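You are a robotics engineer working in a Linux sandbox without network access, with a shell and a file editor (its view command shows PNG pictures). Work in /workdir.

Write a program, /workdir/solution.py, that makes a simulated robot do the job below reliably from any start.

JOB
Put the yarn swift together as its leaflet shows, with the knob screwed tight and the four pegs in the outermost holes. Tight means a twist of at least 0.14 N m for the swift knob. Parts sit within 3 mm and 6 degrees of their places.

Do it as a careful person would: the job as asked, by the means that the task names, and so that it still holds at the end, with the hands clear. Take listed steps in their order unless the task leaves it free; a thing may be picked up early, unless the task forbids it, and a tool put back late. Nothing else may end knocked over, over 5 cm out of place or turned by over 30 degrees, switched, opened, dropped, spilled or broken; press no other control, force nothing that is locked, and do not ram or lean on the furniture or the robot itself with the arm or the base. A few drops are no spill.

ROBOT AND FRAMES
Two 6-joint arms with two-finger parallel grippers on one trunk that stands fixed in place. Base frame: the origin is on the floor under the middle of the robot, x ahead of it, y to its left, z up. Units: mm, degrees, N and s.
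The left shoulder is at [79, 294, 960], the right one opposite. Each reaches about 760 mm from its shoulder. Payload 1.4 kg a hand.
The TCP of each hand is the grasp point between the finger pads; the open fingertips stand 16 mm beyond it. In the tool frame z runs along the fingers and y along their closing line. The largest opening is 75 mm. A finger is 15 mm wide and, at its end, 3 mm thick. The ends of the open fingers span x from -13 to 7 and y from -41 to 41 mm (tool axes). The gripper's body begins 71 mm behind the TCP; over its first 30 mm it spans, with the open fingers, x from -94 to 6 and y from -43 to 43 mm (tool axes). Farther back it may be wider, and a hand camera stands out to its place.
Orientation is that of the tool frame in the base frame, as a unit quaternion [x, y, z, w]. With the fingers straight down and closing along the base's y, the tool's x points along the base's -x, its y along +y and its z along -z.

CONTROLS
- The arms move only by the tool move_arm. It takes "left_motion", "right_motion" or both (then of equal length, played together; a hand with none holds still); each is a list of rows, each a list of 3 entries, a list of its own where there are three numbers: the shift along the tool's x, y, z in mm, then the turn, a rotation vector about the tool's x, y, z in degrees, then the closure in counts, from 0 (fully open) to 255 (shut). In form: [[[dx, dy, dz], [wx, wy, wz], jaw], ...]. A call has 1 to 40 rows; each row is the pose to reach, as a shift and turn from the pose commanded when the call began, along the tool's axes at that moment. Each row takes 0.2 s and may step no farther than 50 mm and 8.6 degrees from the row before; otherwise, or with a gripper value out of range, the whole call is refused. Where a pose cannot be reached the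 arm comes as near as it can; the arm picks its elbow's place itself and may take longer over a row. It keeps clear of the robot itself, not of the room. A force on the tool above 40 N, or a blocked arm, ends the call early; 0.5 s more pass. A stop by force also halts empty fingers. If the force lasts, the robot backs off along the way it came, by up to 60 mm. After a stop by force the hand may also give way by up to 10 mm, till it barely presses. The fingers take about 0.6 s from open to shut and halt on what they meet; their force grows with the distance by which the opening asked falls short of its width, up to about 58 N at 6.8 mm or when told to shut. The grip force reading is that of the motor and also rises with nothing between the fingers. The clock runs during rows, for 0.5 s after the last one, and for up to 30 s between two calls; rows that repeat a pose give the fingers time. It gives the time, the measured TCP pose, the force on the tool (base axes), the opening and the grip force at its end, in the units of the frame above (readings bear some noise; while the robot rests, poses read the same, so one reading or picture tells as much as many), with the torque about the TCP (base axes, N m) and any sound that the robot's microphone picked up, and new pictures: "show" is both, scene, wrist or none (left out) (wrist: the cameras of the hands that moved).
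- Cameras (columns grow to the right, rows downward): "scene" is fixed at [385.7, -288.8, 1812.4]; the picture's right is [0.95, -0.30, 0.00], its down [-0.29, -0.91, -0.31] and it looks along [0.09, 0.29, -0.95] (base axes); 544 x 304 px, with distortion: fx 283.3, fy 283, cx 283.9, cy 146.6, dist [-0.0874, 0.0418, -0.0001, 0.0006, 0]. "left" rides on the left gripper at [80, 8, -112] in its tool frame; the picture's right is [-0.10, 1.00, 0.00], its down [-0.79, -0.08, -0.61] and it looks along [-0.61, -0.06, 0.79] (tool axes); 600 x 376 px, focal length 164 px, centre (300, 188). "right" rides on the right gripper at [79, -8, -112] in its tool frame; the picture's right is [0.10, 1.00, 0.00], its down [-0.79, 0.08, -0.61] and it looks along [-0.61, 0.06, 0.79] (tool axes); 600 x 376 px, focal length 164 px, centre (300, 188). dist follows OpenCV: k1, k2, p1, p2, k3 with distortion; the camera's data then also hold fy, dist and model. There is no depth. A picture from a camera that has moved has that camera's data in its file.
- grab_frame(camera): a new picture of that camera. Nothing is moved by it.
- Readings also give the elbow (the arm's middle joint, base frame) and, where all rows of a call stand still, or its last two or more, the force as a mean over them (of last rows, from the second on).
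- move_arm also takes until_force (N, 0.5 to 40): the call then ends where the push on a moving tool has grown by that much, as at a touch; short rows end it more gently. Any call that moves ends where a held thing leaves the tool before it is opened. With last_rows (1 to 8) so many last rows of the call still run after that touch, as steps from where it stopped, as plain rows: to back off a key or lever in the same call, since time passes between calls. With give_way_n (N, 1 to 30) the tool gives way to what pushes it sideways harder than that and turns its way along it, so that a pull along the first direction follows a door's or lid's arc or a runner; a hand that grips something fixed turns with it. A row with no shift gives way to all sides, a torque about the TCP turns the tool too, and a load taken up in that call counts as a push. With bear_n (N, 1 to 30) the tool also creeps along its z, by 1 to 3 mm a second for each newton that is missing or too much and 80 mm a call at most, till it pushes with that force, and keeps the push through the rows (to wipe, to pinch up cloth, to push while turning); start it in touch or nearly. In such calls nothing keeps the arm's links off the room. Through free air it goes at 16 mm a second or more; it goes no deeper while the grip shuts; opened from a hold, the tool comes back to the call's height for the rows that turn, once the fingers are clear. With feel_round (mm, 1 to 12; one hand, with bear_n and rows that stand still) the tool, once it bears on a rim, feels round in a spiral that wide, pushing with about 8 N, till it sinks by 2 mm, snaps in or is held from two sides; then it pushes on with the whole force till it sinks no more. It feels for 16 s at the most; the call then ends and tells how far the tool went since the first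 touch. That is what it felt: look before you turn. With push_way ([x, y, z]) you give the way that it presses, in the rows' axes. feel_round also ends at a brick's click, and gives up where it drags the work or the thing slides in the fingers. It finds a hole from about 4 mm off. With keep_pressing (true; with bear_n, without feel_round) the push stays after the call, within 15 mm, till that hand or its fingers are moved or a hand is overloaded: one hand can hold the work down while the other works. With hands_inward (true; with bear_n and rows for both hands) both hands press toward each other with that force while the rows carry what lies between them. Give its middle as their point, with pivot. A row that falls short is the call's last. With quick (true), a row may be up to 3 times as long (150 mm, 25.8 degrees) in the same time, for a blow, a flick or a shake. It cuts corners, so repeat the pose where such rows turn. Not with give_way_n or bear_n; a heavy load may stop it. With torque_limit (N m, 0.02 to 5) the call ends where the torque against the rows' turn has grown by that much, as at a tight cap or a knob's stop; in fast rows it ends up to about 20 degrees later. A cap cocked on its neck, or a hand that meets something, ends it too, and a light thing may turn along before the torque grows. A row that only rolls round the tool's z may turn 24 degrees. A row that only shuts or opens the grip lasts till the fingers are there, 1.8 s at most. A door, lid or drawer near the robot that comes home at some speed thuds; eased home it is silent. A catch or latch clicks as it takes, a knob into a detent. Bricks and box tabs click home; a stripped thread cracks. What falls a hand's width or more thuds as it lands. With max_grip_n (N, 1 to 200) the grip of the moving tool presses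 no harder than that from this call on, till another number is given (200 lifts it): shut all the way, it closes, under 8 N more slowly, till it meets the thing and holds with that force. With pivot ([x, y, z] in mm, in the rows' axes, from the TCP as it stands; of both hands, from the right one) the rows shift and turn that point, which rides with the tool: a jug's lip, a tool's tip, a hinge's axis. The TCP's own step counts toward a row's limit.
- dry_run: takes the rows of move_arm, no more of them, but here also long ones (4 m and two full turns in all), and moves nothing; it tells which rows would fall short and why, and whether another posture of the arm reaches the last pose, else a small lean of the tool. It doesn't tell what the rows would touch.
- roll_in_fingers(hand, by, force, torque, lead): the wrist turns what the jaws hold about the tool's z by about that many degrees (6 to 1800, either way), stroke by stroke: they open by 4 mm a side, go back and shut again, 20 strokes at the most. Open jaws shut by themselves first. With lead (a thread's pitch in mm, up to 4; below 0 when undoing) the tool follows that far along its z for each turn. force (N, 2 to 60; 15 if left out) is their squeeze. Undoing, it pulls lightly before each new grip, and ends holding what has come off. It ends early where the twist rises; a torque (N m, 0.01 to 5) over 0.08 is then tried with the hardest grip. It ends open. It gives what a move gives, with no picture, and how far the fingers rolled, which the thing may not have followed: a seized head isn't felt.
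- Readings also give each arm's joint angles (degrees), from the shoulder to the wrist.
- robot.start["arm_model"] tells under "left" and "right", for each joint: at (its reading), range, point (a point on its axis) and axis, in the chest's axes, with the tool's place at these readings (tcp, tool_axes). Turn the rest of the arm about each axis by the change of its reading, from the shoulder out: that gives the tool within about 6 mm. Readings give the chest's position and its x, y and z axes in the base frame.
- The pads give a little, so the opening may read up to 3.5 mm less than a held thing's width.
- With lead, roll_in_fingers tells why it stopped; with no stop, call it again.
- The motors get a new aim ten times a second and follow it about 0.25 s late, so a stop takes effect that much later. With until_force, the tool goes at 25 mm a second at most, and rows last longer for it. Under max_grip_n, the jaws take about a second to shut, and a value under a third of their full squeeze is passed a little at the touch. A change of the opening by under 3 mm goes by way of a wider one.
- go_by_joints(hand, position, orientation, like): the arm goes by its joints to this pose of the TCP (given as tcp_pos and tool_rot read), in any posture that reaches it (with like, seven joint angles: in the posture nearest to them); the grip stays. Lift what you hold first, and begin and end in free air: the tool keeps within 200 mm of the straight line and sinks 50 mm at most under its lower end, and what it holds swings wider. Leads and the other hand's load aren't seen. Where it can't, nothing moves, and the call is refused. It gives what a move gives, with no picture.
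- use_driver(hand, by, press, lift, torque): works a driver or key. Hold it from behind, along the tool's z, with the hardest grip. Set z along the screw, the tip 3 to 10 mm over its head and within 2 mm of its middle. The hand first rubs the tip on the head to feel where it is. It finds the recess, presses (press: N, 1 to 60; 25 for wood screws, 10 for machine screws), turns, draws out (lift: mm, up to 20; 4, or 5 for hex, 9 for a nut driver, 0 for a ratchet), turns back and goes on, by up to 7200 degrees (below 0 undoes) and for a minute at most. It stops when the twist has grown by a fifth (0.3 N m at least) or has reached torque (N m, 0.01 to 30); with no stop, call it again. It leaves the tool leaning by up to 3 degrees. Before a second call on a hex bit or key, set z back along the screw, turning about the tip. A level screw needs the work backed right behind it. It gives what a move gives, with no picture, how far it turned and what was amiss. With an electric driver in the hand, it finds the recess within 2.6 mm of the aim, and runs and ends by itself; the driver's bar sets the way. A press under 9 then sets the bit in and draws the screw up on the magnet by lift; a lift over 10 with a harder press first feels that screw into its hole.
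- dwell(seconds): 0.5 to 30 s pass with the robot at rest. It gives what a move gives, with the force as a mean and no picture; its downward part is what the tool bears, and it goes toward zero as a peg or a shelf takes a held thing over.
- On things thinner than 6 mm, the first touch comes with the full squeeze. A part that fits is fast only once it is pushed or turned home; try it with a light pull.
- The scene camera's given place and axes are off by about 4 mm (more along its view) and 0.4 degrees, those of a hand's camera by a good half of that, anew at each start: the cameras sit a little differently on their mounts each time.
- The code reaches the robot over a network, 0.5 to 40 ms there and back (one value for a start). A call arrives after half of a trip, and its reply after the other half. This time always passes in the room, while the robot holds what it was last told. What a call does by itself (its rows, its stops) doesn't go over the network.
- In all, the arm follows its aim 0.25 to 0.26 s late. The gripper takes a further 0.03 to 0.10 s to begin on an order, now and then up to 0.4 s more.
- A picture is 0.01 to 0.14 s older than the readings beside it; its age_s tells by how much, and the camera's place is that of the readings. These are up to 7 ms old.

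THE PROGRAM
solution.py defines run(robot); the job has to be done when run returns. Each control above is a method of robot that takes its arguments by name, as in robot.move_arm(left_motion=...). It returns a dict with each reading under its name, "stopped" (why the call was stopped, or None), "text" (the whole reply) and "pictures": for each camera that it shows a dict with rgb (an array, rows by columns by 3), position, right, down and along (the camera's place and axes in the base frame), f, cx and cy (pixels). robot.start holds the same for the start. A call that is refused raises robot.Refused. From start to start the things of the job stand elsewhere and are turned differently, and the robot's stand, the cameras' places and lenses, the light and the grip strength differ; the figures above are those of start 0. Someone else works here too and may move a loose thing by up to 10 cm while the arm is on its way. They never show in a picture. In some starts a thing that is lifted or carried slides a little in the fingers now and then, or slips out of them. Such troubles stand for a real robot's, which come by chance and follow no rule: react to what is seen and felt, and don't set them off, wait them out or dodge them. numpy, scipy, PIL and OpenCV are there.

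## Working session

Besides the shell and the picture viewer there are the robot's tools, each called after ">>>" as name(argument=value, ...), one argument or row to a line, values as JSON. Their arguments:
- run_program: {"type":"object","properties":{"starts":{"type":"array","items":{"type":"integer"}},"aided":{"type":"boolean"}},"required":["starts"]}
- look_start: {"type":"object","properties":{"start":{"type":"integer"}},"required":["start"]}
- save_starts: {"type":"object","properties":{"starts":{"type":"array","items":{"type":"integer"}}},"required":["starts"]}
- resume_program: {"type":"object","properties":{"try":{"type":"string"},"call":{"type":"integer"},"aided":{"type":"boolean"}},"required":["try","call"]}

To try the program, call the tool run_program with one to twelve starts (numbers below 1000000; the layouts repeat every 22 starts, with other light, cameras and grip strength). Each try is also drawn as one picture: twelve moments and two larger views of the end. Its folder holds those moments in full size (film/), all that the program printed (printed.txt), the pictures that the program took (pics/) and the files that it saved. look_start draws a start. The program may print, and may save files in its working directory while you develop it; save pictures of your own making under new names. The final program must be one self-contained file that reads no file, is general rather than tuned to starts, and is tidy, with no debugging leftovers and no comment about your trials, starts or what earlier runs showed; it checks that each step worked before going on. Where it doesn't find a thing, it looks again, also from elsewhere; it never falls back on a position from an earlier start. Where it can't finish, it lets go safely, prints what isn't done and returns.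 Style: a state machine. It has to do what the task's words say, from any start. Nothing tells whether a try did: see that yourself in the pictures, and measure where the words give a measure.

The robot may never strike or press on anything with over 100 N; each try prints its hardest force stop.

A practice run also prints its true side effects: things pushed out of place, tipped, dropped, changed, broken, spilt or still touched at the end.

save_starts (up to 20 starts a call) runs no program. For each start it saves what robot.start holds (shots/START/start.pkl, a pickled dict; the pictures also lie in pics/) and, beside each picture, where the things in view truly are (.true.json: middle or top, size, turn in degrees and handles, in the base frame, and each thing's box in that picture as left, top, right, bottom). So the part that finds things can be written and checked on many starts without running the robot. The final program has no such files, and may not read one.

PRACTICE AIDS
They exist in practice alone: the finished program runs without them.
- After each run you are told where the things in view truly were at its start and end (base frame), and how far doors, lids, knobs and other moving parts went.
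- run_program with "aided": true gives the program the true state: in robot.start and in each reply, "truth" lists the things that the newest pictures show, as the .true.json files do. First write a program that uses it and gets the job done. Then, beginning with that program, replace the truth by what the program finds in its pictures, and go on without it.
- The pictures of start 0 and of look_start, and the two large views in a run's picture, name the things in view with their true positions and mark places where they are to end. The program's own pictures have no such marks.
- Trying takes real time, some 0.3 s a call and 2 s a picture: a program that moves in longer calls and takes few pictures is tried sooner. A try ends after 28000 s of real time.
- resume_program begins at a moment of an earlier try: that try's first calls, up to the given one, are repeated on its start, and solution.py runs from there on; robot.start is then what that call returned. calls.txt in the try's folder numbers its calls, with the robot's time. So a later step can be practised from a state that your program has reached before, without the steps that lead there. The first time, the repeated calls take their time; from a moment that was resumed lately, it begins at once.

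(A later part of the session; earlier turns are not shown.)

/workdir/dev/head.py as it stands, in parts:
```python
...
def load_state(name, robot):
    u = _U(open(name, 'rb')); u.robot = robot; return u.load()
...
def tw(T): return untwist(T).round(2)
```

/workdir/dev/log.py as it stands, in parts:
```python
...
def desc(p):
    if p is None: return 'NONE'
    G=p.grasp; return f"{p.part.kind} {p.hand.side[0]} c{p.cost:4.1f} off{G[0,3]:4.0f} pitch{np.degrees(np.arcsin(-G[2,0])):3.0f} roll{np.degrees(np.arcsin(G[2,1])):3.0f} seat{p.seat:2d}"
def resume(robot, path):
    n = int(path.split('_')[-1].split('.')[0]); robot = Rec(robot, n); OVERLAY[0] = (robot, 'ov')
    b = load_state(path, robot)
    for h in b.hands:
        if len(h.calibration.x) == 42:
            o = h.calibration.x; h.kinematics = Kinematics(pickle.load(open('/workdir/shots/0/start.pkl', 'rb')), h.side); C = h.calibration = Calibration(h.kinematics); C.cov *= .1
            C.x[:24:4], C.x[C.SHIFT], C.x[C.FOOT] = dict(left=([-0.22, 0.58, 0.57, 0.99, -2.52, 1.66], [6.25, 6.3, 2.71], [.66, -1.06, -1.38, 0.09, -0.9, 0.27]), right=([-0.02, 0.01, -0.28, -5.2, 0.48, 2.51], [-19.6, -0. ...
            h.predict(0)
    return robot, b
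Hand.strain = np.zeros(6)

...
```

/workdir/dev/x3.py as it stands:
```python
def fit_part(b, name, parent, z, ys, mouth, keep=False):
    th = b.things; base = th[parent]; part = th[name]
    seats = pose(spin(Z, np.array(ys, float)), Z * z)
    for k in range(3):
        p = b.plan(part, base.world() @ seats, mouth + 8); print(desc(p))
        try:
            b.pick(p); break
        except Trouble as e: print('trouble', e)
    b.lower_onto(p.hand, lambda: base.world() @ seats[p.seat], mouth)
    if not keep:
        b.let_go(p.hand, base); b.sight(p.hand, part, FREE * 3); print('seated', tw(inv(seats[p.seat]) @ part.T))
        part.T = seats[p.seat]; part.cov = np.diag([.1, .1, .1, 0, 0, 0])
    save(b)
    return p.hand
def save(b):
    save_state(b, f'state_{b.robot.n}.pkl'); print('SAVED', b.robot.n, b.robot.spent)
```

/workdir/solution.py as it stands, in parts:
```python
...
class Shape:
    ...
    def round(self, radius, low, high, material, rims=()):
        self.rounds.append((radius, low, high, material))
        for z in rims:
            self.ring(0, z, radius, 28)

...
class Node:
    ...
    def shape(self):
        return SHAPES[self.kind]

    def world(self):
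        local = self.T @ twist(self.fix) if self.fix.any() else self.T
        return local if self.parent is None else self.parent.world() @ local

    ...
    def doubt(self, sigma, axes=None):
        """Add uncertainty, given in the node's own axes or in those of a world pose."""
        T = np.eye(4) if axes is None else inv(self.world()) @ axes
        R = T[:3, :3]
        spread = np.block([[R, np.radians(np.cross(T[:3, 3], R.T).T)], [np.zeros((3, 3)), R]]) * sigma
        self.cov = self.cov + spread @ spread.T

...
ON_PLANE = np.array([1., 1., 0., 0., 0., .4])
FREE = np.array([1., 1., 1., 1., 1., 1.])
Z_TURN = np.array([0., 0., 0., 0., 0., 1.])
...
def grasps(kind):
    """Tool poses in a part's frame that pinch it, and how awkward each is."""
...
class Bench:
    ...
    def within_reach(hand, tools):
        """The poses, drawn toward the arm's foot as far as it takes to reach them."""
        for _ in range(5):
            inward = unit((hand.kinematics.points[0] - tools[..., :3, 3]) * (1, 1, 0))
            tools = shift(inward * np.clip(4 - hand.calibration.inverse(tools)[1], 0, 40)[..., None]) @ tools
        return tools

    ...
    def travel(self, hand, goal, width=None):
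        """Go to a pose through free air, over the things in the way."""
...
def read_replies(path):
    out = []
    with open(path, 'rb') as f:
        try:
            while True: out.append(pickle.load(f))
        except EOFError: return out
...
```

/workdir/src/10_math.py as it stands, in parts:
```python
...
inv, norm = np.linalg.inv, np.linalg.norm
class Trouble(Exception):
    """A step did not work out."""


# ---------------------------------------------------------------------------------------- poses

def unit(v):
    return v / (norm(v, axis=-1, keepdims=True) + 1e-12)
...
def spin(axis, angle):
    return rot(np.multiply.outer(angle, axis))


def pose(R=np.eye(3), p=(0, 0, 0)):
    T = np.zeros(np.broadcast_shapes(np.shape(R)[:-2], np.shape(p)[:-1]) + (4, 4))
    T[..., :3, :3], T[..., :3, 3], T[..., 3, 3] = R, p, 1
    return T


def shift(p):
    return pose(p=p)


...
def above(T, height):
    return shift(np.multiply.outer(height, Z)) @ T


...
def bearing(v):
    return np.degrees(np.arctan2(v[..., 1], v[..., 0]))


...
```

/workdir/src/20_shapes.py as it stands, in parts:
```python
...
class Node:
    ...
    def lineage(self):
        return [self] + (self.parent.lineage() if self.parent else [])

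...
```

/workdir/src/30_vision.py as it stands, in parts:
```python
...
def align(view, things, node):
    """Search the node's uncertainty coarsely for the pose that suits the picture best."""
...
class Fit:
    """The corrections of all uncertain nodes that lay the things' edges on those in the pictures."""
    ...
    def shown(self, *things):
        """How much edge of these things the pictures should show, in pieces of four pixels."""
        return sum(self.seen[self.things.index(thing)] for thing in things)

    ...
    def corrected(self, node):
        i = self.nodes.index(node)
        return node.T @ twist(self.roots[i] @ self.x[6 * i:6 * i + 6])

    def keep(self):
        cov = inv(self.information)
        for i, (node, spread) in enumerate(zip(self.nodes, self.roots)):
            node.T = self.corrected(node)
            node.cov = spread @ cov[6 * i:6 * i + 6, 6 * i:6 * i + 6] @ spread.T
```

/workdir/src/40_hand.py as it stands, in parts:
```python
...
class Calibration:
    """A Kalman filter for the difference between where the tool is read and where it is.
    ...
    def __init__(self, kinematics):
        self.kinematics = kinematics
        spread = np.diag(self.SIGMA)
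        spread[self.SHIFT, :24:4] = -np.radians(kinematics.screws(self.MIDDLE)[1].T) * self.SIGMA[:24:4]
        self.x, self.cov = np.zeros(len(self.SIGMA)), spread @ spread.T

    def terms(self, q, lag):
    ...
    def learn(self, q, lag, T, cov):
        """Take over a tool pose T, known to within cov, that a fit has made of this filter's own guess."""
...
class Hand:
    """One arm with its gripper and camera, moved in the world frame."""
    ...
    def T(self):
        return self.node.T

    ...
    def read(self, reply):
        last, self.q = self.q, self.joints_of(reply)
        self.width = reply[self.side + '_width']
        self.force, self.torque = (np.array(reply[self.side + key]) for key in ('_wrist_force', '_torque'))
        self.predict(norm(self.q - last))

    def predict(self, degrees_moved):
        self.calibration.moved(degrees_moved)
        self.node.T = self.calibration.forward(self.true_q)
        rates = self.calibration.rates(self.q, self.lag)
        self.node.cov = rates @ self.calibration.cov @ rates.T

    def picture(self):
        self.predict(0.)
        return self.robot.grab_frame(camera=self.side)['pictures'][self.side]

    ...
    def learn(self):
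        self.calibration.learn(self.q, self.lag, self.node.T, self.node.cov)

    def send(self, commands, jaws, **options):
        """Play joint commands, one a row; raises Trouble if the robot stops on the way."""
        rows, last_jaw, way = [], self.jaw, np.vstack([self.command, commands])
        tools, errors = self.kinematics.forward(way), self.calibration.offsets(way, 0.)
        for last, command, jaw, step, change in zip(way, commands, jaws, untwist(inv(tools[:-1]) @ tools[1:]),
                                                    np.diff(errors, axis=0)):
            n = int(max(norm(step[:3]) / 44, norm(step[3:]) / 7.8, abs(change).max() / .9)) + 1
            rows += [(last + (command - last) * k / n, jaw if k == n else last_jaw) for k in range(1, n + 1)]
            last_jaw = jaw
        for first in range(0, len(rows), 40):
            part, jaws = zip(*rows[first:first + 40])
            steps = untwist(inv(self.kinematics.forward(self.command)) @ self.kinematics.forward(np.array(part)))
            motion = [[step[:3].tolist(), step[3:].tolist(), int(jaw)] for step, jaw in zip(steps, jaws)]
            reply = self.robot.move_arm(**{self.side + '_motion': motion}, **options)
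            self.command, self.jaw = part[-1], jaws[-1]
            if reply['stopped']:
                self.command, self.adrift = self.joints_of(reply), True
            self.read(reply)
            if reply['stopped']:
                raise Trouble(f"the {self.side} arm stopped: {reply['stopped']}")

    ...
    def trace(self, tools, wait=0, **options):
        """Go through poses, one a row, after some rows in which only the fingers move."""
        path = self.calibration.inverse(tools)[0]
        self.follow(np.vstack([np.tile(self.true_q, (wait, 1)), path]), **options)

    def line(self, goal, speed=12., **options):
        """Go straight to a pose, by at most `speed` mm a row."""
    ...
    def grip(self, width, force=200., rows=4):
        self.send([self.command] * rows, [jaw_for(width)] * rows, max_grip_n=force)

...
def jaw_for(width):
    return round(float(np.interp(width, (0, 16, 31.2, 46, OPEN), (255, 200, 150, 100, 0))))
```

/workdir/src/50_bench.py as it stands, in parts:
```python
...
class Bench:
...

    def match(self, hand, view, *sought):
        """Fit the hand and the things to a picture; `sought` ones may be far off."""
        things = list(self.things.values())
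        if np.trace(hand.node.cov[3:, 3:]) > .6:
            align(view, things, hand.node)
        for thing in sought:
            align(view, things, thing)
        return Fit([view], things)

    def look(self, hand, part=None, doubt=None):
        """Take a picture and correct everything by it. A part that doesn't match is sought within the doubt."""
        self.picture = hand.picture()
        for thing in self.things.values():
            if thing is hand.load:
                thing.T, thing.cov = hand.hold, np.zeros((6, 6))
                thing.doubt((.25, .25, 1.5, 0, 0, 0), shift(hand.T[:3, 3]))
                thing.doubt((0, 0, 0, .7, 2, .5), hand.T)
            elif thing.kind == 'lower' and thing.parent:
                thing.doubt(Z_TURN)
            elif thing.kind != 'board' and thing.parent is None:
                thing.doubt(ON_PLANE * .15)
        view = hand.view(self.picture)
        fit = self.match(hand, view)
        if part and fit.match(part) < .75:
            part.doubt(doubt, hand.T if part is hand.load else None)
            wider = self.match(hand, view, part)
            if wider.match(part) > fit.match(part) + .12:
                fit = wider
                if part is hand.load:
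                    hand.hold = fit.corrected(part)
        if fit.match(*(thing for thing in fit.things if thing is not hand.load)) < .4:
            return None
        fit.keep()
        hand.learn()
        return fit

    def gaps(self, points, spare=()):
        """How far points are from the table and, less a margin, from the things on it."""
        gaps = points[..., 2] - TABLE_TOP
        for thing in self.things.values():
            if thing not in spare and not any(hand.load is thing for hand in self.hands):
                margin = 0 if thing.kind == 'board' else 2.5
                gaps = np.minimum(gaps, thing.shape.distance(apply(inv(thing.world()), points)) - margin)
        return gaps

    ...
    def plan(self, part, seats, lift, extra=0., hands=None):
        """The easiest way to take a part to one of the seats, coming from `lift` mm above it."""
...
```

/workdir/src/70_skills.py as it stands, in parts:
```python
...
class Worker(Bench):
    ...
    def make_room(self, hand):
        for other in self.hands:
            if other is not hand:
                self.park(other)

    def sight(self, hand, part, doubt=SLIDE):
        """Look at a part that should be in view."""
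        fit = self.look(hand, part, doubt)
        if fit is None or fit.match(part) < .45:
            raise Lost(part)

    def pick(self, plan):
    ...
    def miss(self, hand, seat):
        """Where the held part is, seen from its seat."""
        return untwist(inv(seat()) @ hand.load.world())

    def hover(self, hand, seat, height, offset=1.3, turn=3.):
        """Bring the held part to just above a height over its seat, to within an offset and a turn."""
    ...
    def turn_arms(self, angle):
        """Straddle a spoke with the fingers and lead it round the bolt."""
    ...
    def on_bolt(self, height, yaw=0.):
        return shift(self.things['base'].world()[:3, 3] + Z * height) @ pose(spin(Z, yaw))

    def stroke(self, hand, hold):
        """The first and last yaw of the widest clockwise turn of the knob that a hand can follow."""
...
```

```bash
cd /workdir; python3 - <<'E'
import re
p='src/40_hand.py'; s=open(p).read()
s=s.replace("""raise Trouble(f"the {self.side} arm stopped: {reply['stopped']}")""","""raise Stopped(f"the {self.side} arm stopped: {reply['stopped']}")""")
s=s.replace("raises Trouble if the robot stops","raises Stopped if the robot stops")
open(p,'w').write(s)
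p='src/10_math.py'; s=open(p).read()
s=s.replace('''    """A step did not work out."""
''','''    """A step did not work out."""


class Stopped(Trouble):
    """The robot ended a move early."""
''')
open(p,'w').write(s)
p='src/70_skills.py'; s=open(p).read()
s+='''
    def tighten(self):
        """Screw the knob down, stroke by stroke, till it takes more than the twist that is asked."""
        knob, base = self.things['knob'], self.things['base']

        def merit(option):
            _, hold, first, last = option
            return min(first - last, 160) - 60 * abs(hold[2, 0] + .25)

        holds = above(grasps('knob')[0][:13], 2)
        hand, hold, first, last = max(((hand, hold, *self.stroke(hand, hold)) for hand in self.hands for hold in holds),
                                      key=merit)
        if first - last < 24:
            raise Trouble('no hand can turn the knob')

        def tools(*yaws, rate=7.5):
            return self.on_bolt(knob.T[2, 3], np.linspace(*yaws, int(abs(yaws[1] - yaws[0]) / rate) + 2)[1:]) @ hold

        self.make_room(hand)
        self.travel(hand, self.within_reach(hand, self.on_bolt(knob.T[2, 3] + 35, first) @ hold), 46)
        start, snug, idle = first, False, []
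        for _ in range(int(3200 / (first - last)) + 6):
            base.doubt(ON_PLANE * (1, 1, 0, 0, 0, 20 if snug else 4))
            self.sight(hand, knob, FREE * 2)
            hand.line(self.on_bolt(knob.T[2, 3], start) @ hold, 6)
            hand.grip(0, 15, rows=3)
            if abs(hand.width - knob.shape.width) > 4:
                raise Trouble('the fingers did not meet the knob')
            end = start - 12 if snug else last
            try:
                if snug:
                    hand.trace(tools(start, end, rate=3), 2, push=-4.5 * Z)
                else:
                    hand.trace(tools(start, end), 1, push=-3 * Z, torque_limit=.15)
                rise = hand.torque[2] - np.median(idle or .1)
            except Stopped:
                rise = np.inf
            if snug and rise > .17:
                hand.line(hand.T, jaw=jaw_for(46))
                hand.grip(46)
                self.rise(hand, 35)
                return
            snug = rise > .1
            if not snug:
                idle.append(hand.torque[2])
            knob.T[2, 3] = max(knob.T[2, 3] - (start - end) / 360, 72.5)
            knob.doubt((0, 0, .3, 0, 0, 0))
            start = (first + last) / 2 + 6 if snug else first
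            hand.trace(tools(bearing((hand.T @ inv(hold))[:3, 0]), start), 3, jaw=jaw_for(46))
        raise Trouble('the knob does not get tight')
'''
open(p,'w').write(s)
E
cat > dev/x13.py <<'E'
def tracer(robot, b, names):
    old = Hand.send
    def send(self, commands, jaws, **o):
        try: old(self, commands, jaws, **o)
        finally:
            fr = sys._getframe(1)
            while fr.f_code.co_name in ('follow', 'trace', 'line', 'grip', 'rise'): k = fr.f_code.co_name; fr = fr.f_back
            if TRACE[0]:
                ts = [t for t in robot.last.get('truth') or [] if t['name'].split()[-1] in names]
                print(f'{robot.n:4d}   {k} t{robot.last["t"]} {self.T[:3,3].round(1)} F{self.force} M{self.torque} w{self.width}', *[f"{t['name'].split()[-1]}{t['centre']}y{t['yaw']}t{t['tilt']}" for t in ts if norm(t['centre'] - self.T[:3, 3]) < NEAR[0]], [l for l in robot.last['text'].split('\n') if not l.startswith(('left', 'right', 'chest', 't:'))] or '')
    Hand.send = send
TRACE, NEAR = [True], [300]
def run(robot):
    robot, b = resume(robot, '/workdir/runs/025_start0/state_340.pkl')
    th = b.things; L, R = b.hands; base = th['base']
    names = ['knob', 'base']; tracer(robot, b, names)
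    th['knob'].T[2, 3] = 73.2
    b.rise(L, 35)
    b.tighten(); base.doubt(ON_PLANE * (1, 1, 0, 0, 0, 8)); th['lower'].doubt(Z_TURN * 5); b.sight(L, base, ON_PLANE * (3, 3, 0, 0, 0, 30)); save(b)
    TRACE[0] = False
    rel = bearing(th['lower'].T[:3, 0]); print('rel', rel, 'world', bearing(th['lower'].world()[:3, 0]))
    b.turn_arms(180 - rel if rel > 0 else -180 - rel); print('rel', bearing(th['lower'].T[:3, 0])); save(b)
E
dev/mk dev/head.py dev/log.py dev/x3.py dev/x13.py; python3 -c "
import ast;ast.parse(open('/workdir/solution.py').read())"; python3 - <<'E'
exec(open('/workdir/solution.py').read())
class R0: pass
b=load_state('/workdir/runs/025_start0/state_340.pkl',None)
for k,t in b.things.items(): print(k, t.parent.kind if t.parent else None, tw(t.T), tw(t.world()), np.sqrt(np.diag(t.cov)))
E
```

```text
board None [522.  23. 749.   0.   0. -90.] [522.  23. 749.   0.   0. -90.] [0. 0. 0. 0. 0. 0.]
rack board [-255.  -50.    0.    0.    0.    0.] [472. 278. 749.   0.   0. -90.] [0. 0. 0. 0. 0. 0.]
base None [470.41  22.01 749.     0.    -0.   -46.28] [470.41  22.01 749.     0.    -0.   -46.28] [0.27 0.29 0.   0.   0.   0.09]
lower base [-0.64  0.12 42.21  0.   -0.   -0.49] [470.05  22.55 791.21   0.    -0.   -46.76] [0.03 0.03 0.03 0.   0.   0.09]
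upper lower [ 0.67 -0.32  0.08  0.    0.   90.16] [470.28  21.85 791.28  -0.    -0.    43.4 ] [0.11 0.04 0.07 0.   0.   0.02]
peg0 board [-180.    -49.64    4.      0.45   -0.28    0.  ] [472.36 203.   753.     0.14  -0.57 -90.  ] [0.2  0.13 0.   0.13 0.2  0.  ]
peg1 board [-229.91  -49.94    4.      0.39   -0.15    0.  ] [472.06 252.91 753.     0.19  -0.42 -90.  ] [0.2  0.12 0.   0.12 0.19 0.  ]
peg2 board [-279.86  -50.02    4.      0.28   -0.17    0.  ] [471.98 302.86 753.     0.09  -0.35 -90.  ] [0.21 0.14 0.   0.13 0.19 0.  ]
peg3 board [-330.2   -50.68    4.01   -0.9     0.02   -0.  ] [471.32 353.2  753.01  -0.69   0.73 -90.  ] [0.23 0.12 0.   0.12 0.26 0.  ]
foot base [ 0. -0.  0.  0.  0. 90.] [470.41  22.01 749.     0.    -0.    43.72] [0. 0. 0. 0. 0. 0.]
spacer base [ -0.17   0.14  19.92  -0.    -0.   135.  ] [470.4   22.23 768.92  -0.    -0.    88.72] [0.07 0.08 0.07 0.   0.   1.  ]
washer base [ -0.63   0.34  60.01  -0.     0.   149.94] [470.22  22.7  809.01  -0.    -0.   103.67] [0.13 0.15 0.17 0.   0.   0.  ]
knob base [-0.4  -1.83 74.81  1.75 -0.59  2.92] [468.82  21.03 823.81   1.41  -1.26 -43.36] [0.45 1.36 0.76 1.36 1.57 4.39]
```

```bash
cd /workdir; python3 - <<'E'
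p='dev/x13.py'; s=open(p).read()
s=s[:s.index("    TRACE[0] = False")]+'''    names[:] = ['peg']; NEAR[0] = 45
    yaws = np.arange(0, 360, 15.)
    holes = [(th[a], x) for a in ('lower', 'upper') for x in (-200, 200)]
    seats = np.concatenate([a.world() @ pose(spin(Z, yaws), (x, 0, 2)) for a, x in holes])
    part = th['peg0']; p = b.plan(part, seats, 30); print(desc(p), seats[p.seat][:3, 3]); hand = p.hand
    b.pick(p); save(b)
    arm, x = holes[p.seat // 24]
    seat = lambda: arm.world() @ pose(spin(Z, yaws[p.seat % 24]), (x, 0, 2))
    b.travel(hand, b.within_reach(hand, above(seat(), 16 + 22) @ inv(part.T)))
    b.hover(hand, seat, 16); save(b)
    hand.line(above(seat(), 16 - 7) @ inv(part.T), 3); b.sight(hand, part); print(b.miss(hand, seat)); save(b)
'''
s=s.replace("    th['knob'].T[2, 3] = 73.2\n","    th['knob'].T = shift((0, 0, 73.2)); th['knob'].cov = np.diag([.3, .3, .3, 0, 0, 0])\n")
open(p,'w').write(s)
E
dev/mk dev/head.py dev/log.py dev/x3.py dev/x13.py
```

```text
(no output)
```

>>> resume_program(
  try="025_start0",
  call=340,
  aided=true,
)

```text
start 0: the program crashed; ended at 645 s after 8 calls; force stops 0; side effects: none; picture: runs/026_start0/film.png
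truly, at the start (base frame, mm): cross foot middle [373.0, -214.0, 759.0], turned 83.0 degrees; nylon spacer middle [526.0, -386.0, 757.0], turned -2.0 degrees; wooden washer middle [543.0, -237.0, 755.0], turned 76.0 degrees; swift arm middle [587.0, 53.0, 758.0], turned -90.0 degrees; swift arm middle [648.0, -7.0, 758.0], turned -90.0 degrees; skein peg middle [472.0, 353.0, 816.0], turned -90.0 degrees; skein peg middle [472.0, 303.0, 816.0], turned -90.0 degrees; skein peg middle [472.0, 253.0, 816.0], turned -90.0 degrees; skein peg middle [472.0, 203.0, 816.0], turned -90.0 degrees; swift knob middle [565.0, -291.0, 759.0], turned -40.0 degrees; swift base middle [472.0, 23.0, 790.0], turned -45.0 degrees; blue parts board middle [522.0, 23.0, 754.0], turned -90.0 degrees
truly, at the end (base frame, mm): cross foot middle [465.0, 20.0, 759.0], turned 33.0 degrees; nylon spacer middle [466.0, 20.0, 780.0], turned 91.0 degrees; wooden washer middle [465.0, 20.0, 815.0], turned 128.0 degrees; swift arm middle [466.0, 20.0, 800.0], turned -55.0 degrees; swift arm middle [466.0, 20.0, 800.0], turned 36.0 degrees; skein peg middle [472.0, 353.0, 816.0], turned -90.0 degrees; skein peg middle [472.0, 303.0, 816.0], turned -90.0 degrees; skein peg middle [472.0, 253.0, 816.0], turned -90.0 degrees; skein peg middle [472.0, 203.0, 816.0], turned -93.0 degrees; swift knob middle [465.0, 20.0, 832.0], turned 9.0 degrees; swift base middle [465.0, 20.0, 790.0], turned -58.0 degrees; blue parts board middle [522.0, 23.0, 754.0], turned -90.0 degrees; yarn swift leaflet middle [857.0, 79.0, 873.0], turned -78.0 degrees
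 341   rise t625.9 [469.4  19.3 881.3] F[-5.   5.2 -1.1] M[-0.01 -0.08 -0.02] w45.6 knob[465.0, 21.0, 832.0]y129.0t0 base[465.0, 21.0, 790.0]y-48.0t0 
 342   follow t628.4 [469.   20.1 877.1] F[ 4.2 -3.2  0.3] M[ 0.01 -0.01  0.04] w45.6 knob[465.0, 21.0, 832.0]y129.0t0 base[465.0, 21.0, 790.0]y-48.0t0 
 343 l tighten    0.78 tcp[468.2  19.  876.1] F[ 4.2 -3.2  0.3] w45.6 knob 0.82/25 [470.6  22.8 832.4] y-46.3 t0.0 TRUE d[5.6 1.8 0.4] y129 t0
 344   line t631.4 [472.1  20.3 848. ] F[ 0.6 -0.9  1.2] M[-0.03  0.04  0.02] w45.6 knob[465.0, 21.0, 832.0]y129.0t0 base[465.0, 21.0, 790.0]y-48.0t0 
 345   grip t633.5 [470.6  22.8 846.1] F[-3.6  1.5  0.9] M[-0.03  0.02  0.03] w30.8 knob[465.0, 21.0, 832.0]y130.0t0 base[465.0, 21.0, 790.0]y-48.0t0 
 346   trace t640.6 [471.1  25.6 844.3] F[-4.  3.  2.] M[-0.04 -0.03  0.21] w30.8 knob[465.0, 20.0, 832.0]y9.0t0 base[465.0, 20.0, 790.0]y-58.0t0 
 347   trace t644.8 [469.8  24.7 841.3] F[ 3.8 -4.  -1.1] M[-0.04  0.   -0.02] w46.0 knob[465.0, 20.0, 832.0]y9.0t0 base[465.0, 20.0, 790.0]y-58.0t0 
 348 l tighten    FAIL tcp[469.8  24.7 841.3] F[ 3.8 -4.  -1.1] w46.0
Traceback (most recent call last):
  File "solution.py", line 1417, in run
    b.tighten(); base.doubt(ON_PLANE * (1, 1, 0, 0, 0, 8)); th['lower'].doubt(Z_TURN * 5); b.sight(L, base, ON_PLANE * (3, 3, 0, 0, 0, 30)); save(b)
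    ~~~~~~~~~^^
  File "solution.py", line 1218, in tighten
    self.sight(hand, knob, FREE * 2)
    ~~~~~~~~~~^^^^^^^^^^^^^^^^^^^^^^
  File "solution.py", line 1022, in sight
    raise Lost(part)
<run_path>.Lost: the knob is not where it was
```

```bash
cd /workdir; cat runs/026_start0/calls.txt | tail -9 | cut -c1-260; python3 - <<'E'
exec(open('/workdir/solution.py').read())
for n,name,kw,r in read_replies('runs/026_start0/replies.pkl'):
    if n in (345,346,347):
        print(n,name,{k:v for k,v in kw.items() if 'motion' not in k}, len(kw['left_motion']), kw['left_motion'][-1]); print(r['text'])
E
```

```text
340 624.3 s grab_frame
341 625.9 s move_arm
342 628.4 s move_arm
343 628.4 s grab_frame
344 631.4 s move_arm
345 633.5 s move_arm
346 640.6 s move_arm
347 644.8 s move_arm
348 644.8 s grab_frame
345 move_arm {'max_grip_n': 15} 3 [[0.0, 0.0, -1.1368683772161603e-13], [-8.391528050291424e-16, -6.028826589720056e-16, 1.4393878610269514e-16], 255]
t: 633.5
left_tcp_pos: [464.2, 12.7, 850.5]
left_tool_rot: [-0.438, 0.89, 0.043, 0.121]
left_wrist_force: [-3.6, 1.5, 0.9]
left_mean force: [-2.44, 1.53, 0.55]
left_torque: [-0.03, 0.02, 0.03]
left_width: 30.8
left_grip_force: 16.4
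left_joint angles: [35.4, 55.1, 0.0, 52.1, 70.6, 104.6, 87.5]
left_elbow: [253.0, 163.1, 1110.9]
right_tcp_pos: [288.9, -418.8, 960.5]
right_tool_rot: [-0.018, 0.998, 0.021, 0.065]
right_wrist_force: [-0.1, -0.8, -0.5]
right_mean force: [0.37, -0.05, -0.09]
right_torque: [-0.04, -0.01, -0.02]
right_width: 42.2
right_grip_force: 0.1
right_joint angles: [-26.4, 0.4, 0.0, 107.7, 66.4, 84.4, -28.2]
right_elbow: [79.9, -310.0, 1224.1]
left joints allow a turn about the tool's z of: [40.0, -30.0]
chest position: [0.1, -0.0, 960.1]
chest axes: [[1.0, 0.0, 0.0], [0.0, 1.0, 0.0], [0.0, 0.0, 1.0]]
346 move_arm {'torque_limit': 0.15} 27 [[7.793781856416729, -0.1379298541666003, 8.94679290375882], [-38.76898717244466, -0.8602326417991933, -175.32714593365023], 255]
t: 640.6
left_tcp_pos: [467.7, 12.0, 849.1]
left_tool_rot: [0.89, 0.448, -0.065, 0.056]
left_wrist_force: [-4.0, 3.0, 2.0]
left_torque: [-0.04, -0.03, 0.21]
left_width: 30.8
left_grip_force: 12.8
left_joint angles: [37.1, 55.2, 0.0, 52.3, 70.0, 80.5, -89.3]
left_elbow: [248.8, 157.1, 1111.0]
right_tcp_pos: [288.7, -419.0, 960.5]
right_tool_rot: [-0.017, 0.997, 0.022, 0.065]
right_wrist_force: [0.0, 0.2, 0.7]
right_torque: [-0.02, -0.02, -0.02]
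right_width: 42.2
right_grip_force: 0.1
right_joint angles: [-26.5, 0.4, 0.0, 107.8, 66.4, 84.3, -28.2]
right_elbow: [79.9, -310.0, 1224.1]
left joints allow a turn about the tool's z of: [20.0, -40.0]
chest position: [0.1, -0.0, 960.1]
chest axes: [[1.0, 0.0, 0.0], [0.0, 1.0, 0.0], [0.0, 0.0, 1.0]]
347 move_arm {} 18 [[4.168891777339667, 2.376493039631896, -20.806421352629513], [-23.134158668581065, -0.7755345131171374, -95.13787047584805], 100]
t: 644.8
left_tcp_pos: [466.0, 14.6, 846.3]
left_tool_rot: [0.268, 0.955, -0.008, 0.128]
left_wrist_force: [3.8, -4.0, -1.1]
left_torque: [-0.04, 0.0, -0.02]
left_width: 46.0
left_grip_force: 0.1
left_joint angles: [36.1, 52.5, 0.0, 58.2, 55.0, 94.2, 4.3]
left_elbow: [245.0, 164.9, 1121.0]
right_tcp_pos: [288.7, -419.0, 960.4]
right_tool_rot: [-0.017, 0.997, 0.022, 0.065]
right_wrist_force: [0.2, -0.3, 0.3]
right_torque: [-0.06, 0.0, -0.03]
right_width: 42.2
right_grip_force: 0.0
right_joint angles: [-26.6, 0.4, 0.0, 107.8, 66.4, 84.3, -28.2]
right_elbow: [79.9, -310.0, 1224.1]
left joints allow a turn about the tool's z of: [120.0, -110.0]
chest position: [0.1, -0.0, 960.1]
chest axes: [[1.0, 0.0, 0.0], [0.0, 1.0, 0.0], [0.0, 0.0, 1.0]]
```

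```bash
cd /workdir; tail -32 runs/025_start0/printed.txt | cut -c1-250
```

```text
 318 turn F12 529.4 knob[466.0, 20.0, 835.0]y-48.0t0 base[466.0, 20.0, 790.0]y-47.0t0 arm[467.0, 20.0, 800.0]y43.0t180 F [-5.7  3.6  0. ] [-0.13 -0.15  0.07] lag [ 0.37 -0.52 -0.24] w 30.8 14.7 []
      back [-0.02  0.01 -0.01]
 320 l run        0.81 tcp[469.8  19.1 847.6] F[-4.   4.7 -1.4] w46.0 knob 0.81/29 [469.6  20.5 836.3] y-42.9 t1.6 TRUE d[3.6 0.5 1.3] y-48 t0
 322 turn F12 547.1 knob[465.0, 21.0, 835.0]y130.0t0 base[465.0, 21.0, 790.0]y-48.0t0 arm[466.0, 20.0, 800.0]y43.0t180 F [-6.1  2.8 -0.4] [-0.17 -0.25  0.07] lag [ 0.8  -0.96 -0.1 ] w 30.8 16.5 []
      back [0.02 0.04 0.  ]
 324 l run        0.79 tcp[470.1  18.  847.4] F[0.  0.6 0.7] w45.6 knob 0.80/31 [469.5  20.9 836.1] y-43.0 t1.5 TRUE d[ 4.5 -0.1  2.1] y130 t0
 326 turn F12 564.5 knob[465.0, 21.0, 834.0]y-50.0t0 base[465.0, 21.0, 790.0]y-48.0t0 arm[465.0, 20.0, 800.0]y43.0t180 F [-0.8  1.3  0.9] [ 0.03 -0.04  0.06] lag [ 0.98 -0.75 -0.77] w 30.8 10.5 []
      back [-0.01 -0.05  0.  ]
 328 l run        0.81 tcp[470.5  18.4 847.4] F[-3.5  4.6  0.1] w46.0 knob 0.82/29 [468.4  19.8 835.3] y-43.1 t3.1 TRUE d[ 3.4 -1.2  1.3] y-50 t0
 330 turn F12 582.0 knob[465.0, 21.0, 833.0]y130.0t0 base[465.0, 21.0, 790.0]y-48.0t0 arm[465.0, 20.0, 800.0]y43.0t180 F [-4.9  3.1 -0.1] [-0.14 -0.17  0.02] lag [ 0.38 -0.27 -0.11] w 30.8 15.0 []
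      back [-0.02 -0.01 -0.07]
 332 l run        0.82 tcp[470.1  17.6 846.2] F[-2.2  3.4 -0.1] w45.6 knob 0.83/27 [468.4  20.  835.1] y-43.2 t3.0 TRUE d[ 3.4 -1.   2.1] y130 t0
 334 turn F12 599.5 knob[465.0, 21.0, 833.0]y-51.0t0 base[465.0, 21.0, 790.0]y-48.0t0 arm[465.0, 20.0, 800.0]y43.0t180 F [-6.2  3.2  0.7] [-0.14 -0.25  0.03] lag [ 0.68 -0.74 -0.41] w 30.8 15.4 []
      back [-0.03 -0.04 -0.03]
 336 l run        0.83 tcp[468.8  18.8 845.9] F[-3.8  4.4 -1.2] w45.6 knob 0.79/25 [468.3  20.2 835. ] y-43.3 t2.7 TRUE d[ 3.3 -0.8  2. ] y-51 t0
 338 turn F12 616.8 knob[465.0, 21.0, 833.0]y129.0t0 base[465.0, 21.0, 790.0]y-48.0t0 arm[465.0, 20.0, 800.0]y43.0t180 F [-4.2  2.3  0. ] [-0.06 -0.06  0.04] lag [ 0.68 -0.88 -0.37] w 30.8 15.7 []
      back [-0.01  0.01 -0.03]
 340 l run        0.80 tcp[469.   18.4 846.1] F[-3.5  4.6 -0.2] w45.6 knob 0.88/28 [468.5  20.9 833.8] y-43.4 t1.8 TRUE d[ 3.5 -0.1  1.8] y129 t0
 342 turn F12 634.4 knob[466.0, 19.0, 832.0]y-48.0t0 base[466.0, 19.0, 790.0]y-115.0t0 arm[466.0, 18.0, 800.0]y6.0t180 F [-4.4  1.9 -0.5] [-0.05 -0.04  0.27] lag [ 0.75 -0.05 -1.59] w 30.8 15.3 []
 343 back 641.9 knob[466.0, 19.0, 832.0]y-48.0t0 base[466.0, 19.0, 790.0]y-115.0t0 arm[466.0, 18.0, 800.0]y6.0t180 F [-3.1  3.8 -0.7] [ 0.03  0.   -0.04] lag [1.1  0.02 0.48] w 45.6 0.0 []
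 344 l run        FAIL tcp[468.5  19.  845.1] F[-3.1  3.8 -0.7] w45.6
SAVED 344 {'move_arm': 408.2241439819336, 'grab_frame': 11.848227500915527}
 345 turn F12 645.1 knob[464.0, 18.0, 832.0]y-62.0t0 base[464.0, 18.0, 790.0]y-129.0t0 arm[463.0, 18.0, 800.0]y6.0t180 F [ 3.  -3.8 -0.7] [ 0.05 -0.05  0.28] lag [ 0.46 -0.86 -2.66] w 31.5 12.5 []
 346 back 647.6 knob[464.0, 18.0, 832.0]y-62.0t0 base[464.0, 18.0, 790.0]y-129.0t0 arm[463.0, 18.0, 800.0]y6.0t180 F [-3.2  5.2 -0.5] [-0.02  0.02  0.  ] lag [1.06 0.04 0.49] w 45.6 0.0 []
 347 turn F18 650.7 knob[460.0, 18.0, 832.0]y-76.0t0 base[460.0, 18.0, 790.0]y-143.0t0 arm[459.0, 18.0, 800.0]y3.0t180 F [ 2.1 -3.3 -1.1] [-0.02 -0.1   0.24] lag [ 0.29 -0.48 -1.95] w 30.8 16.2 []
 348 back 653.3 knob[460.0, 18.0, 832.0]y-76.0t0 base[460.0, 18.0, 790.0]y-143.0t0 arm[459.0, 18.0, 800.0]y3.0t180 F [-3.8  4.4  0. ] [ 0.01 -0.04 -0.04] lag [ 1.2  -0.15  0.62] w 45.6 0.0 []
 349 turn F26 656.4 knob[459.0, 17.0, 832.0]y-104.0t0 base[459.0, 17.0, 790.0]y-171.0t0 arm[459.0, 17.0, 800.0]y6.0t180 F [ 3.1 -4.3  1.8] [0.04 0.07 0.28] lag [-0.32 -0.33 -2.34] w 30.8 22.7 []
 350 back 658.9 knob[459.0, 17.0, 832.0]y-104.0t0 base[459.0, 17.0, 790.0]y-171.0t0 arm[459.0, 17.0, 800.0]y6.0t180 F [-3.5  3.6  0.4] [ 0.   -0.05 -0.05] lag [ 1.12 -0.02  0.88] w 45.6 0.1 []
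 351 turn F40 662.0 knob[455.0, 16.0, 832.0]y-133.0t0 base[455.0, 16.0, 790.0]y161.0t0 arm[455.0, 16.0, 800.0]y4.0t180 F [ 0.4 -1.5 -0.1] [ 0.05 -0.13  0.19] lag [-0.32 -0.21 -1.73] w 30.8 35.0 []
 352 back 664.5 knob[455.0, 16.0, 832.0]y-133.0t0 base[455.0, 16.0, 790.0]y161.0t0 arm[455.0, 16.0, 800.0]y4.0t180 F [-6.9  7.3 -0.8] [-0.02 -0.04  0.01] lag [ 0.45 -0.05  0.32] w 45.6 0.0 []
 353 turn F58 667.7 knob[452.0, 17.0, 832.0]y-160.0t0 base[451.0, 17.0, 790.0]y133.0t0 arm[451.0, 17.0, 800.0]y-1.0t180 F [ 1.5 -3.3  3.1] [0.13 0.13 0.44] lag [-1.73 -0.8  -2.53] w 29.6 57.6 []
 354 back 670.2 knob[451.0, 17.0, 832.0]y-160.0t0 base[451.0, 17.0, 790.0]y133.0t0 arm[451.0, 17.0, 800.0]y-1.0t180 F [-5.5  7.  -1.3] [-0.01 -0.04 -0.05] lag [0.79 0.18 1.13] w 45.6 0.4 []
```

```bash
cd /workdir; python3 - <<'E'
p='src/50_bench.py'; s=open(p).read()
a=s.index("    def match(self, hand, view, *sought):"); e=s.index("    def gaps(")
s=s[:a]+'''    def match(self, hand, view, *sought):
        """Fit the hand and the things to a picture; `sought` ones may be far off."""
        things = list(self.things.values())
        if np.trace(hand.node.cov[3:, 3:]) > .6:
            align(view, things, hand.node)
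        for thing in sought:
            align(view, things, thing)
        return Fit([view], things)

    def age(self, hand):
        """Allow for the little that things may have moved since the last look."""
        for thing in self.things.values():
            if thing is hand.load:
                thing.T, thing.cov = hand.hold, np.zeros((6, 6))
                thing.doubt((.25, .25, 1.5, 0, 0, 0), shift(hand.T[:3, 3]))
                thing.doubt((0, 0, 0, .7, 2, .5), hand.T)
            elif thing.kind == 'lower' and thing.parent:
                thing.doubt((.1, .1, 0, .1, .1, 1))
            elif thing.kind != 'board' and thing.parent is None:
                thing.doubt(ON_PLANE * .15)

    def look(self, hand, part=None, doubt=None):
        """Take a picture and correct everything by it. What doesn't match is sought farther off."""
        self.picture = hand.picture()
        self.age(hand)
        view, sought = hand.view(self.picture), []
        fit = self.match(hand, view)
        suspects = [(thing, Z_TURN * 12 if thing.parent else (3, 3, 0, 0, 0, 10)) for thing in fit.things
                    if thing.kind == 'base' or thing.kind == 'lower' and thing.parent is self.things.get('base')]
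        for suspect, sigma in suspects + [(part, doubt)] * bool(part):
            riders = [thing for thing in fit.things if suspect in thing.lineage()]
            if fit.match(*riders) < .72 and (suspect is part or fit.shown(*riders) > 20):
                known = suspect.cov
                suspect.doubt(sigma, hand.T if suspect is hand.load else None)
                wider = self.match(hand, view, *sought, suspect)
                if wider.match(*riders) > fit.match(*riders) + .1:
                    fit, sought = wider, sought + [suspect]
                else:
                    suspect.cov = known
        around = [thing for thing in fit.things if thing is not hand.load]
        if fit.match(*around) < .65:
            hand.unsettle()
            fit = max(fit, self.match(hand, view, *sought), key=lambda f: f.match(*around))
        if fit.match(*around) < .5:
            return None
        if hand.load in sought:
            hand.hold = fit.corrected(hand.load)
        fit.keep()
        hand.learn()
        return fit

'''+s[e:]
open(p,'w').write(s)
p='src/40_hand.py'; s=open(p).read()
s=s.replace('''        self.x, self.cov = np.zeros(len(self.SIGMA)), spread @ spread.T
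''','''        self.prior = spread @ spread.T
        self.x, self.cov = np.zeros(len(self.SIGMA)), self.prior
''')
s=s.replace('''    def picture(self):
''','''    def unsettle(self):
        """Trust the calibration less."""
        self.calibration.cov = self.calibration.cov + .05 * self.calibration.prior
        self.predict(0.)

    def picture(self):
''')
open(p,'w').write(s)
p='src/70_skills.py'; s=open(p).read()
a=s.index("        def tools(*yaws")
s=s[:a]+'''        def tools(start, end, rate=7.5):
            return self.on_bolt(knob.T[2, 3], np.linspace(start, end, int(abs(end - start) / rate) + 2)[1:]) @ hold

        self.make_room(hand)
        self.travel(hand, self.within_reach(hand, self.on_bolt(knob.T[2, 3] + 35, first) @ hold), 46)
        yaw, snug, idle = first, False, [.06]
        for _ in range(int(3200 / (first - last)) + 6):
            base.doubt((1, 1, 0, 0, 0, 6 if snug else 2))
            self.sight(hand, knob, FREE * 2)
            hand.line(self.on_bolt(knob.T[2, 3], yaw) @ hold, 6)
            hand.grip(0, 30 if snug else 13, rows=3)
            if abs(hand.width - knob.shape.width) > 4:
                raise Trouble('the fingers did not meet the knob')
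            for end in [yaw - 10] if snug else np.linspace(first, last, int((first - last) / 46) + 2)[1:]:
                hand.trace(tools(yaw, end, 3 if snug else 7.5), push=(-4.5 if snug else -3) * Z)
                knob.T[2, 3] = max(knob.T[2, 3] - (yaw - end) / 360, 72.5)
                yaw, twist = end, hand.torque[2] - np.median(idle)
                if twist > .08:
                    break
                idle.append(hand.torque[2])
            if snug and twist > .16:
                hand.trace(tools(yaw, yaw), 2, jaw=jaw_for(46))
                self.rise(hand, 35)
                return
            snug = twist > .08
            back = (first + last) / 2 + 5 if snug else first
            hand.trace(tools(yaw, back), 3, jaw=jaw_for(46))
            yaw = back
            knob.doubt((0, 0, .3, 0, 0, 0))
        raise Trouble('the knob does not get tight')
'''
open(p,'w').write(s)
p='dev/log.py'; s=open(p).read()
s=s.replace("    return robot, b\n","    for h in b.hands:\n        if not hasattr(h.calibration, 'prior'): h.calibration.prior = Calibration(h.kinematics).prior\n    return robot, b\n")
open(p,'w').write(s)
E
dev/mk dev/head.py dev/log.py dev/x3.py dev/x13.py
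```

```text
(no output)
```

>>> resume_program(
  try="025_start0",
  call=340,
  aided=true,
)

```text
start 0: the program crashed; ended at 650 s after 16 calls; force stops 0; side effects: none; picture: runs/027_start0/film.png
truly, at the start (base frame, mm): cross foot middle [373.0, -214.0, 759.0], turned 83.0 degrees; nylon spacer middle [526.0, -386.0, 757.0], turned -2.0 degrees; wooden washer middle [543.0, -237.0, 755.0], turned 76.0 degrees; swift arm middle [587.0, 53.0, 758.0], turned -90.0 degrees; swift arm middle [648.0, -7.0, 758.0], turned -90.0 degrees; skein peg middle [472.0, 353.0, 816.0], turned -90.0 degrees; skein peg middle [472.0, 303.0, 816.0], turned -90.0 degrees; skein peg middle [472.0, 253.0, 816.0], turned -90.0 degrees; skein peg middle [472.0, 203.0, 816.0], turned -90.0 degrees; swift knob middle [565.0, -291.0, 759.0], turned -40.0 degrees; swift base middle [472.0, 23.0, 790.0], turned -45.0 degrees; blue parts board middle [522.0, 23.0, 754.0], turned -90.0 degrees
truly, at the end (base frame, mm): cross foot middle [465.0, 21.0, 759.0], turned 40.0 degrees; nylon spacer middle [465.0, 20.0, 780.0], turned 97.0 degrees; wooden washer middle [465.0, 20.0, 815.0], turned 132.0 degrees; swift arm middle [465.0, 20.0, 800.0], turned -50.0 degrees; swift arm middle [465.0, 20.0, 800.0], turned 40.0 degrees; skein peg middle [472.0, 353.0, 816.0], turned -90.0 degrees; skein peg middle [472.0, 303.0, 816.0], turned -90.0 degrees; skein peg middle [472.0, 253.0, 816.0], turned -90.0 degrees; skein peg middle [472.0, 203.0, 816.0], turned -93.0 degrees; swift knob middle [465.0, 21.0, 832.0], turned 16.0 degrees; swift base middle [465.0, 21.0, 790.0], turned -51.0 degrees; blue parts board middle [522.0, 23.0, 754.0], turned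 -90.0 degrees; yarn swift leaflet middle [857.0, 79.0, 873.0], turned -78.0 degrees
21.0, 790.0]y-48.0t0 
 345   grip t633.5 [470.5  22.9 844.6] F[ 1.5 -2.4  2.6] M[0.04 0.04 0.03] w30.8 knob[465.0, 21.0, 832.0]y130.0t0 base[465.0, 21.0, 790.0]y-48.0t0 
 346   trace t635.6 [468.5  21.6 844.8] F[ 2.  -1.1  3. ] M[-0.02  0.09  0.05] w30.8 knob[465.0, 21.0, 832.0]y86.0t0 base[465.0, 21.0, 790.0]y-48.0t0 
 347   trace t637.7 [467.9  22.3 844.6] F[ 4.  -2.5  3.6] M[0.04 0.2  0.11] w30.8 knob[464.0, 20.0, 832.0]y41.0t0 base[465.0, 21.0, 790.0]y-48.0t0 
 348   trace t639.6 [468.5  23.1 843. ] F[-4.3  3.   2.9] M[-0.04 -0.01  0.21] w31.2 knob[465.0, 21.0, 832.0]y19.0t0 base[465.0, 21.0, 790.0]y-48.0t0 
 349   trace t642.4 [467.6  22.7 842.4] F[-4.7  3.9 -1.8] M[-0.06 -0.05 -0.08] w46.4 knob[465.0, 21.0, 832.0]y19.0t0 base[465.0, 21.0, 790.0]y-48.0t0 
 350 l tighten    0.73 tcp[467.   20.8 841.8] F[-4.7  3.9 -1.8] w46.4 knob 0.87/30 [469.6  22.2 832.1] y-45.6 t0.0 TRUE d[4.6 1.2 0.1] y19 t0
 351   line t643.8 [467.7  21.1 845.5] F[-3.6  2.8  0.3] M[ 0.03 -0.03 -0.04] w46.4 knob[465.0, 21.0, 832.0]y19.0t0 base[465.0, 21.0, 790.0]y-48.0t0 
 352   grip t645.5 [468.9  21.9 846.3] F[-4.5  2.4  0.5] M[-0.06 -0.06 -0.07] w30.4 knob[465.0, 21.0, 832.0]y19.0t0 base[465.0, 21.0, 790.0]y-48.0t0 
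 353   trace t647.0 [468.6  20.3 845.3] F[-4.1  3.1  4.1] M[-0.02  0.02  0.58] w30.8 knob[465.0, 21.0, 832.0]y16.0t0 base[465.0, 21.0, 790.0]y-51.0t0 
 354   trace t648.3 [468.8  22.9 843.3] F[ 1.3 -0.4  1.4] M[0.01 0.   0.02] w45.6 knob[465.0, 21.0, 832.0]y16.0t0 base[465.0, 21.0, 790.0]y-51.0t0 
 355   rise t649.9 [467.8  22.8 874.7] F[-0.7  0.9 -1.5] M[-0.03 -0.02  0.01] w45.6 knob[465.0, 21.0, 832.0]y16.0t0 base[465.0, 21.0, 790.0]y-51.0t0 
 356 l run        0.70 tcp[468.1  23.5 874.3] F[-0.7  0.9 -1.5] w45.6 base 0.00/6 [469.4  21.7 759. ] y-48.9 t0.0 TRUE d[  4.4   0.7 -31. ] y-51 t0
Traceback (most recent call last):
  File "solution.py", line 1435, in run
    b.tighten(); base.doubt(ON_PLANE * (1, 1, 0, 0, 0, 8)); th['lower'].doubt(Z_TURN * 5); b.sight(L, base, ON_PLANE * (3, 3, 0, 0, 0, 30)); save(b)
                                                                                           ~~~~~~~^^^^^^^^^^^^^^^^^^^^^^^^^^^^^^^^^^^^^^^^^
  File "solution.py", line 1043, in sight
    raise Lost(part)
<run_path>.Lost: the base is not where it was
```

```bash
cd /workdir; sed -i 's/hand.grip(0, 30 if snug else 13, rows=3)/hand.grip(0, 20 if snug else 13, rows=3)/; s/push=(-4.5 if snug else -3) \* Z)/push=-3.5 * Z)/; s/if snug and twist > .16:/if snug and twist > .15:/' src/70_skills.py
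sed -i "s/b.sight(L, base, ON_PLANE \* (3, 3, 0, 0, 0, 30)); save(b)/b.look(L); save(b)/" dev/x13.py; dev/mk dev/head.py dev/log.py dev/x3.py dev/x13.py
```

```text
(no output)
```

>>> resume_program(
  try="025_start0",
  call=340,
  aided=true,
)

```text
start 0: the program ran to its end; ended at 675 s after 33 calls; force stops 0; side effects: swift peg is still touched; picture: runs/028_start0/film.png
truly, at the start (base frame, mm): cross foot middle [373.0, -214.0, 759.0], turned 83.0 degrees; nylon spacer middle [526.0, -386.0, 757.0], turned -2.0 degrees; wooden washer middle [543.0, -237.0, 755.0], turned 76.0 degrees; swift arm middle [587.0, 53.0, 758.0], turned -90.0 degrees; swift arm middle [648.0, -7.0, 758.0], turned -90.0 degrees; skein peg middle [472.0, 353.0, 816.0], turned -90.0 degrees; skein peg middle [472.0, 303.0, 816.0], turned -90.0 degrees; skein peg middle [472.0, 253.0, 816.0], turned -90.0 degrees; skein peg middle [472.0, 203.0, 816.0], turned -90.0 degrees; swift knob middle [565.0, -291.0, 759.0], turned -40.0 degrees; swift base middle [472.0, 23.0, 790.0], turned -45.0 degrees; blue parts board middle [522.0, 23.0, 754.0], turned -90.0 degrees
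truly, at the end (base frame, mm): cross foot middle [465.0, 21.0, 759.0], turned 39.0 degrees; nylon spacer middle [465.0, 21.0, 780.0], turned 97.0 degrees; wooden washer middle [465.0, 21.0, 815.0], turned 132.0 degrees; swift arm middle [465.0, 21.0, 800.0], turned -51.0 degrees; swift arm middle [465.0, 21.0, 800.0], turned 40.0 degrees; skein peg middle [472.0, 353.0, 816.0], turned -90.0 degrees; skein peg middle [472.0, 303.0, 816.0], turned -90.0 degrees; skein peg middle [472.0, 253.0, 816.0], turned -90.0 degrees; skein peg middle [312.0, -109.0, 868.0], turned -97.0 degrees; swift knob middle [465.0, 21.0, 832.0], turned 15.0 degrees; swift base middle [465.0, 21.0, 790.0], turned -52.0 degrees; blue parts board middle [522.0, 23.0, 754.0], turned -90.0 degrees
1 -1.2] M[ 0.    0.01 -0.03] w34.2 
 358 l pick       0.81 tcp[467.8 201.8 928.8] F[-0.2 -0.1 -1.2] w34.2 peg 0.85/38 [471.9 203.4 816. ] y-90.0 t0.5 TRUE d[-0.1  0.4 -0. ] y-93 t0
 359   line t657.1 [473.2 205.9 903.4] F[-0.2 -0.2  1.5] M[0.04 0.01 0.01] w31.2 
 360 l pick       0.79 tcp[472.5 205.4 903.9] F[-0.2 -0.2  1.5] w31.2 peg 0.87/36 [471.9 203.4 816. ] y-90.0 t0.5 TRUE d[-0.1  0.4 -0. ] y-93 t0
 361   line t660.7 [472.6 204.9 843.4] F[-1.7  0.1  2. ] M[ 0.05  0.05 -0.02] w29.3 peg[472.0, 203.0, 816.0]y-93.0t0 
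 362 l pick       0.83 tcp[472.5 204.8 844.2] F[-1.7  0.1  2. ] w29.3 peg 0.86/47 [472.  203.4 816. ] y-90.0 t0.5 TRUE d[-0.   0.4 -0. ] y-93 t0
 363   line t662.0 [471.6 204.8 842.4] F[0.4 0.7 0.6] M[0.06 0.02 0.  ] w29.3 peg[472.0, 203.0, 816.0]y-93.0t0 
 364 l pick       0.83 tcp[471.5 204.8 842.2] F[0.4 0.7 0.6] w29.3 peg 0.82/48 [471.9 203.4 816. ] y-90.0 t0.5 TRUE d[-0.1  0.4 -0. ] y-93 t0
 365   grip t664.2 [471.2 204.6 841.7] F[ 1.4 -0.3  1.6] M[ 0.02  0.08 -0.01] w13.7 peg[472.0, 203.0, 816.0]y-92.0t0 
 366 l pick       0.83 tcp[471.  204.6 841.7] F[ 1.4 -0.3  1.6] w13.7 peg 1.00/26 [472.  203.5 816. ] y-90.0 t0.5 TRUE d[-0.   0.5 -0. ] y-92 t0
 367   rise t665.7 [470.3 204.4 867.7] F[ 0.3  0.2 -1.7] M[-0.01 -0.04 -0.04] w13.7 peg[471.0, 203.0, 842.0]y-92.0t0 
SAVED 367 {'move_arm': 83.5525050163269, 'grab_frame': 8.971843242645264}
 368   follow t670.7 [ 317.3 -104.4  919.7] F[-2.   2.1  0.4] M[ 0.06  0.05 -0.03] w13.7 peg[312.0, -105.0, 893.0]y-98.0t1 
 369 l hover      0.80 tcp[ 317.2 -105.4  919.9] F[-2.   2.1  0.4] w13.7 peg 1.00/31 [ 317.6 -106.   894.3] y-95.2 t1.0 TRUE d[ 5.6 -1.   1.3] y-98 t1 miss[-5.  -0.4 36.7  0.   0.8 -1. ]
 370   line t672.7 [ 316.4 -108.8  907.5] F[-0.1  0.3  0.3] M[ 0.04  0.02 -0.01] w13.7 peg[311.0, -109.0, 881.0]y-97.0t1 
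 371 l hover      0.82 tcp[ 316.5 -109.1  907.6] F[-0.1  0.3  0.3] w13.7 peg 1.00/31 [ 317.1 -110.   882. ] y-94.4 t0.4 TRUE d[ 6.1 -1.   1. ] y-97 t1 miss[ 0.  -0.2 24.1  0.3  0.2 -0.3]
SAVED 371 {'move_arm': 97.08837008476257, 'grab_frame': 11.015904426574707}
 372   line t675.4 [ 316.2 -109.3  894.2] F[ 0.  -0.2  1. ] M[ 0.07 -0.02 -0.04] w13.7 peg[312.0, -109.0, 868.0]y-97.0t1 
 373 l run        0.82 tcp[ 316.6 -109.   894.4] F[ 0.  -0.2  1. ] w13.7 peg 0.95/29 [ 317.1 -109.9  868.7] y-94.1 t0.7 TRUE d[ 5.1 -0.9  0.7] y-97 t1 miss[-0.2  0.1 10.7  0.1  0.5  0.2]
[-0.19  0.11 10.7   0.05  0.5   0.16]
SAVED 373 {'move_arm': 102.90544652938843, 'grab_frame': 11.927906036376953}
```

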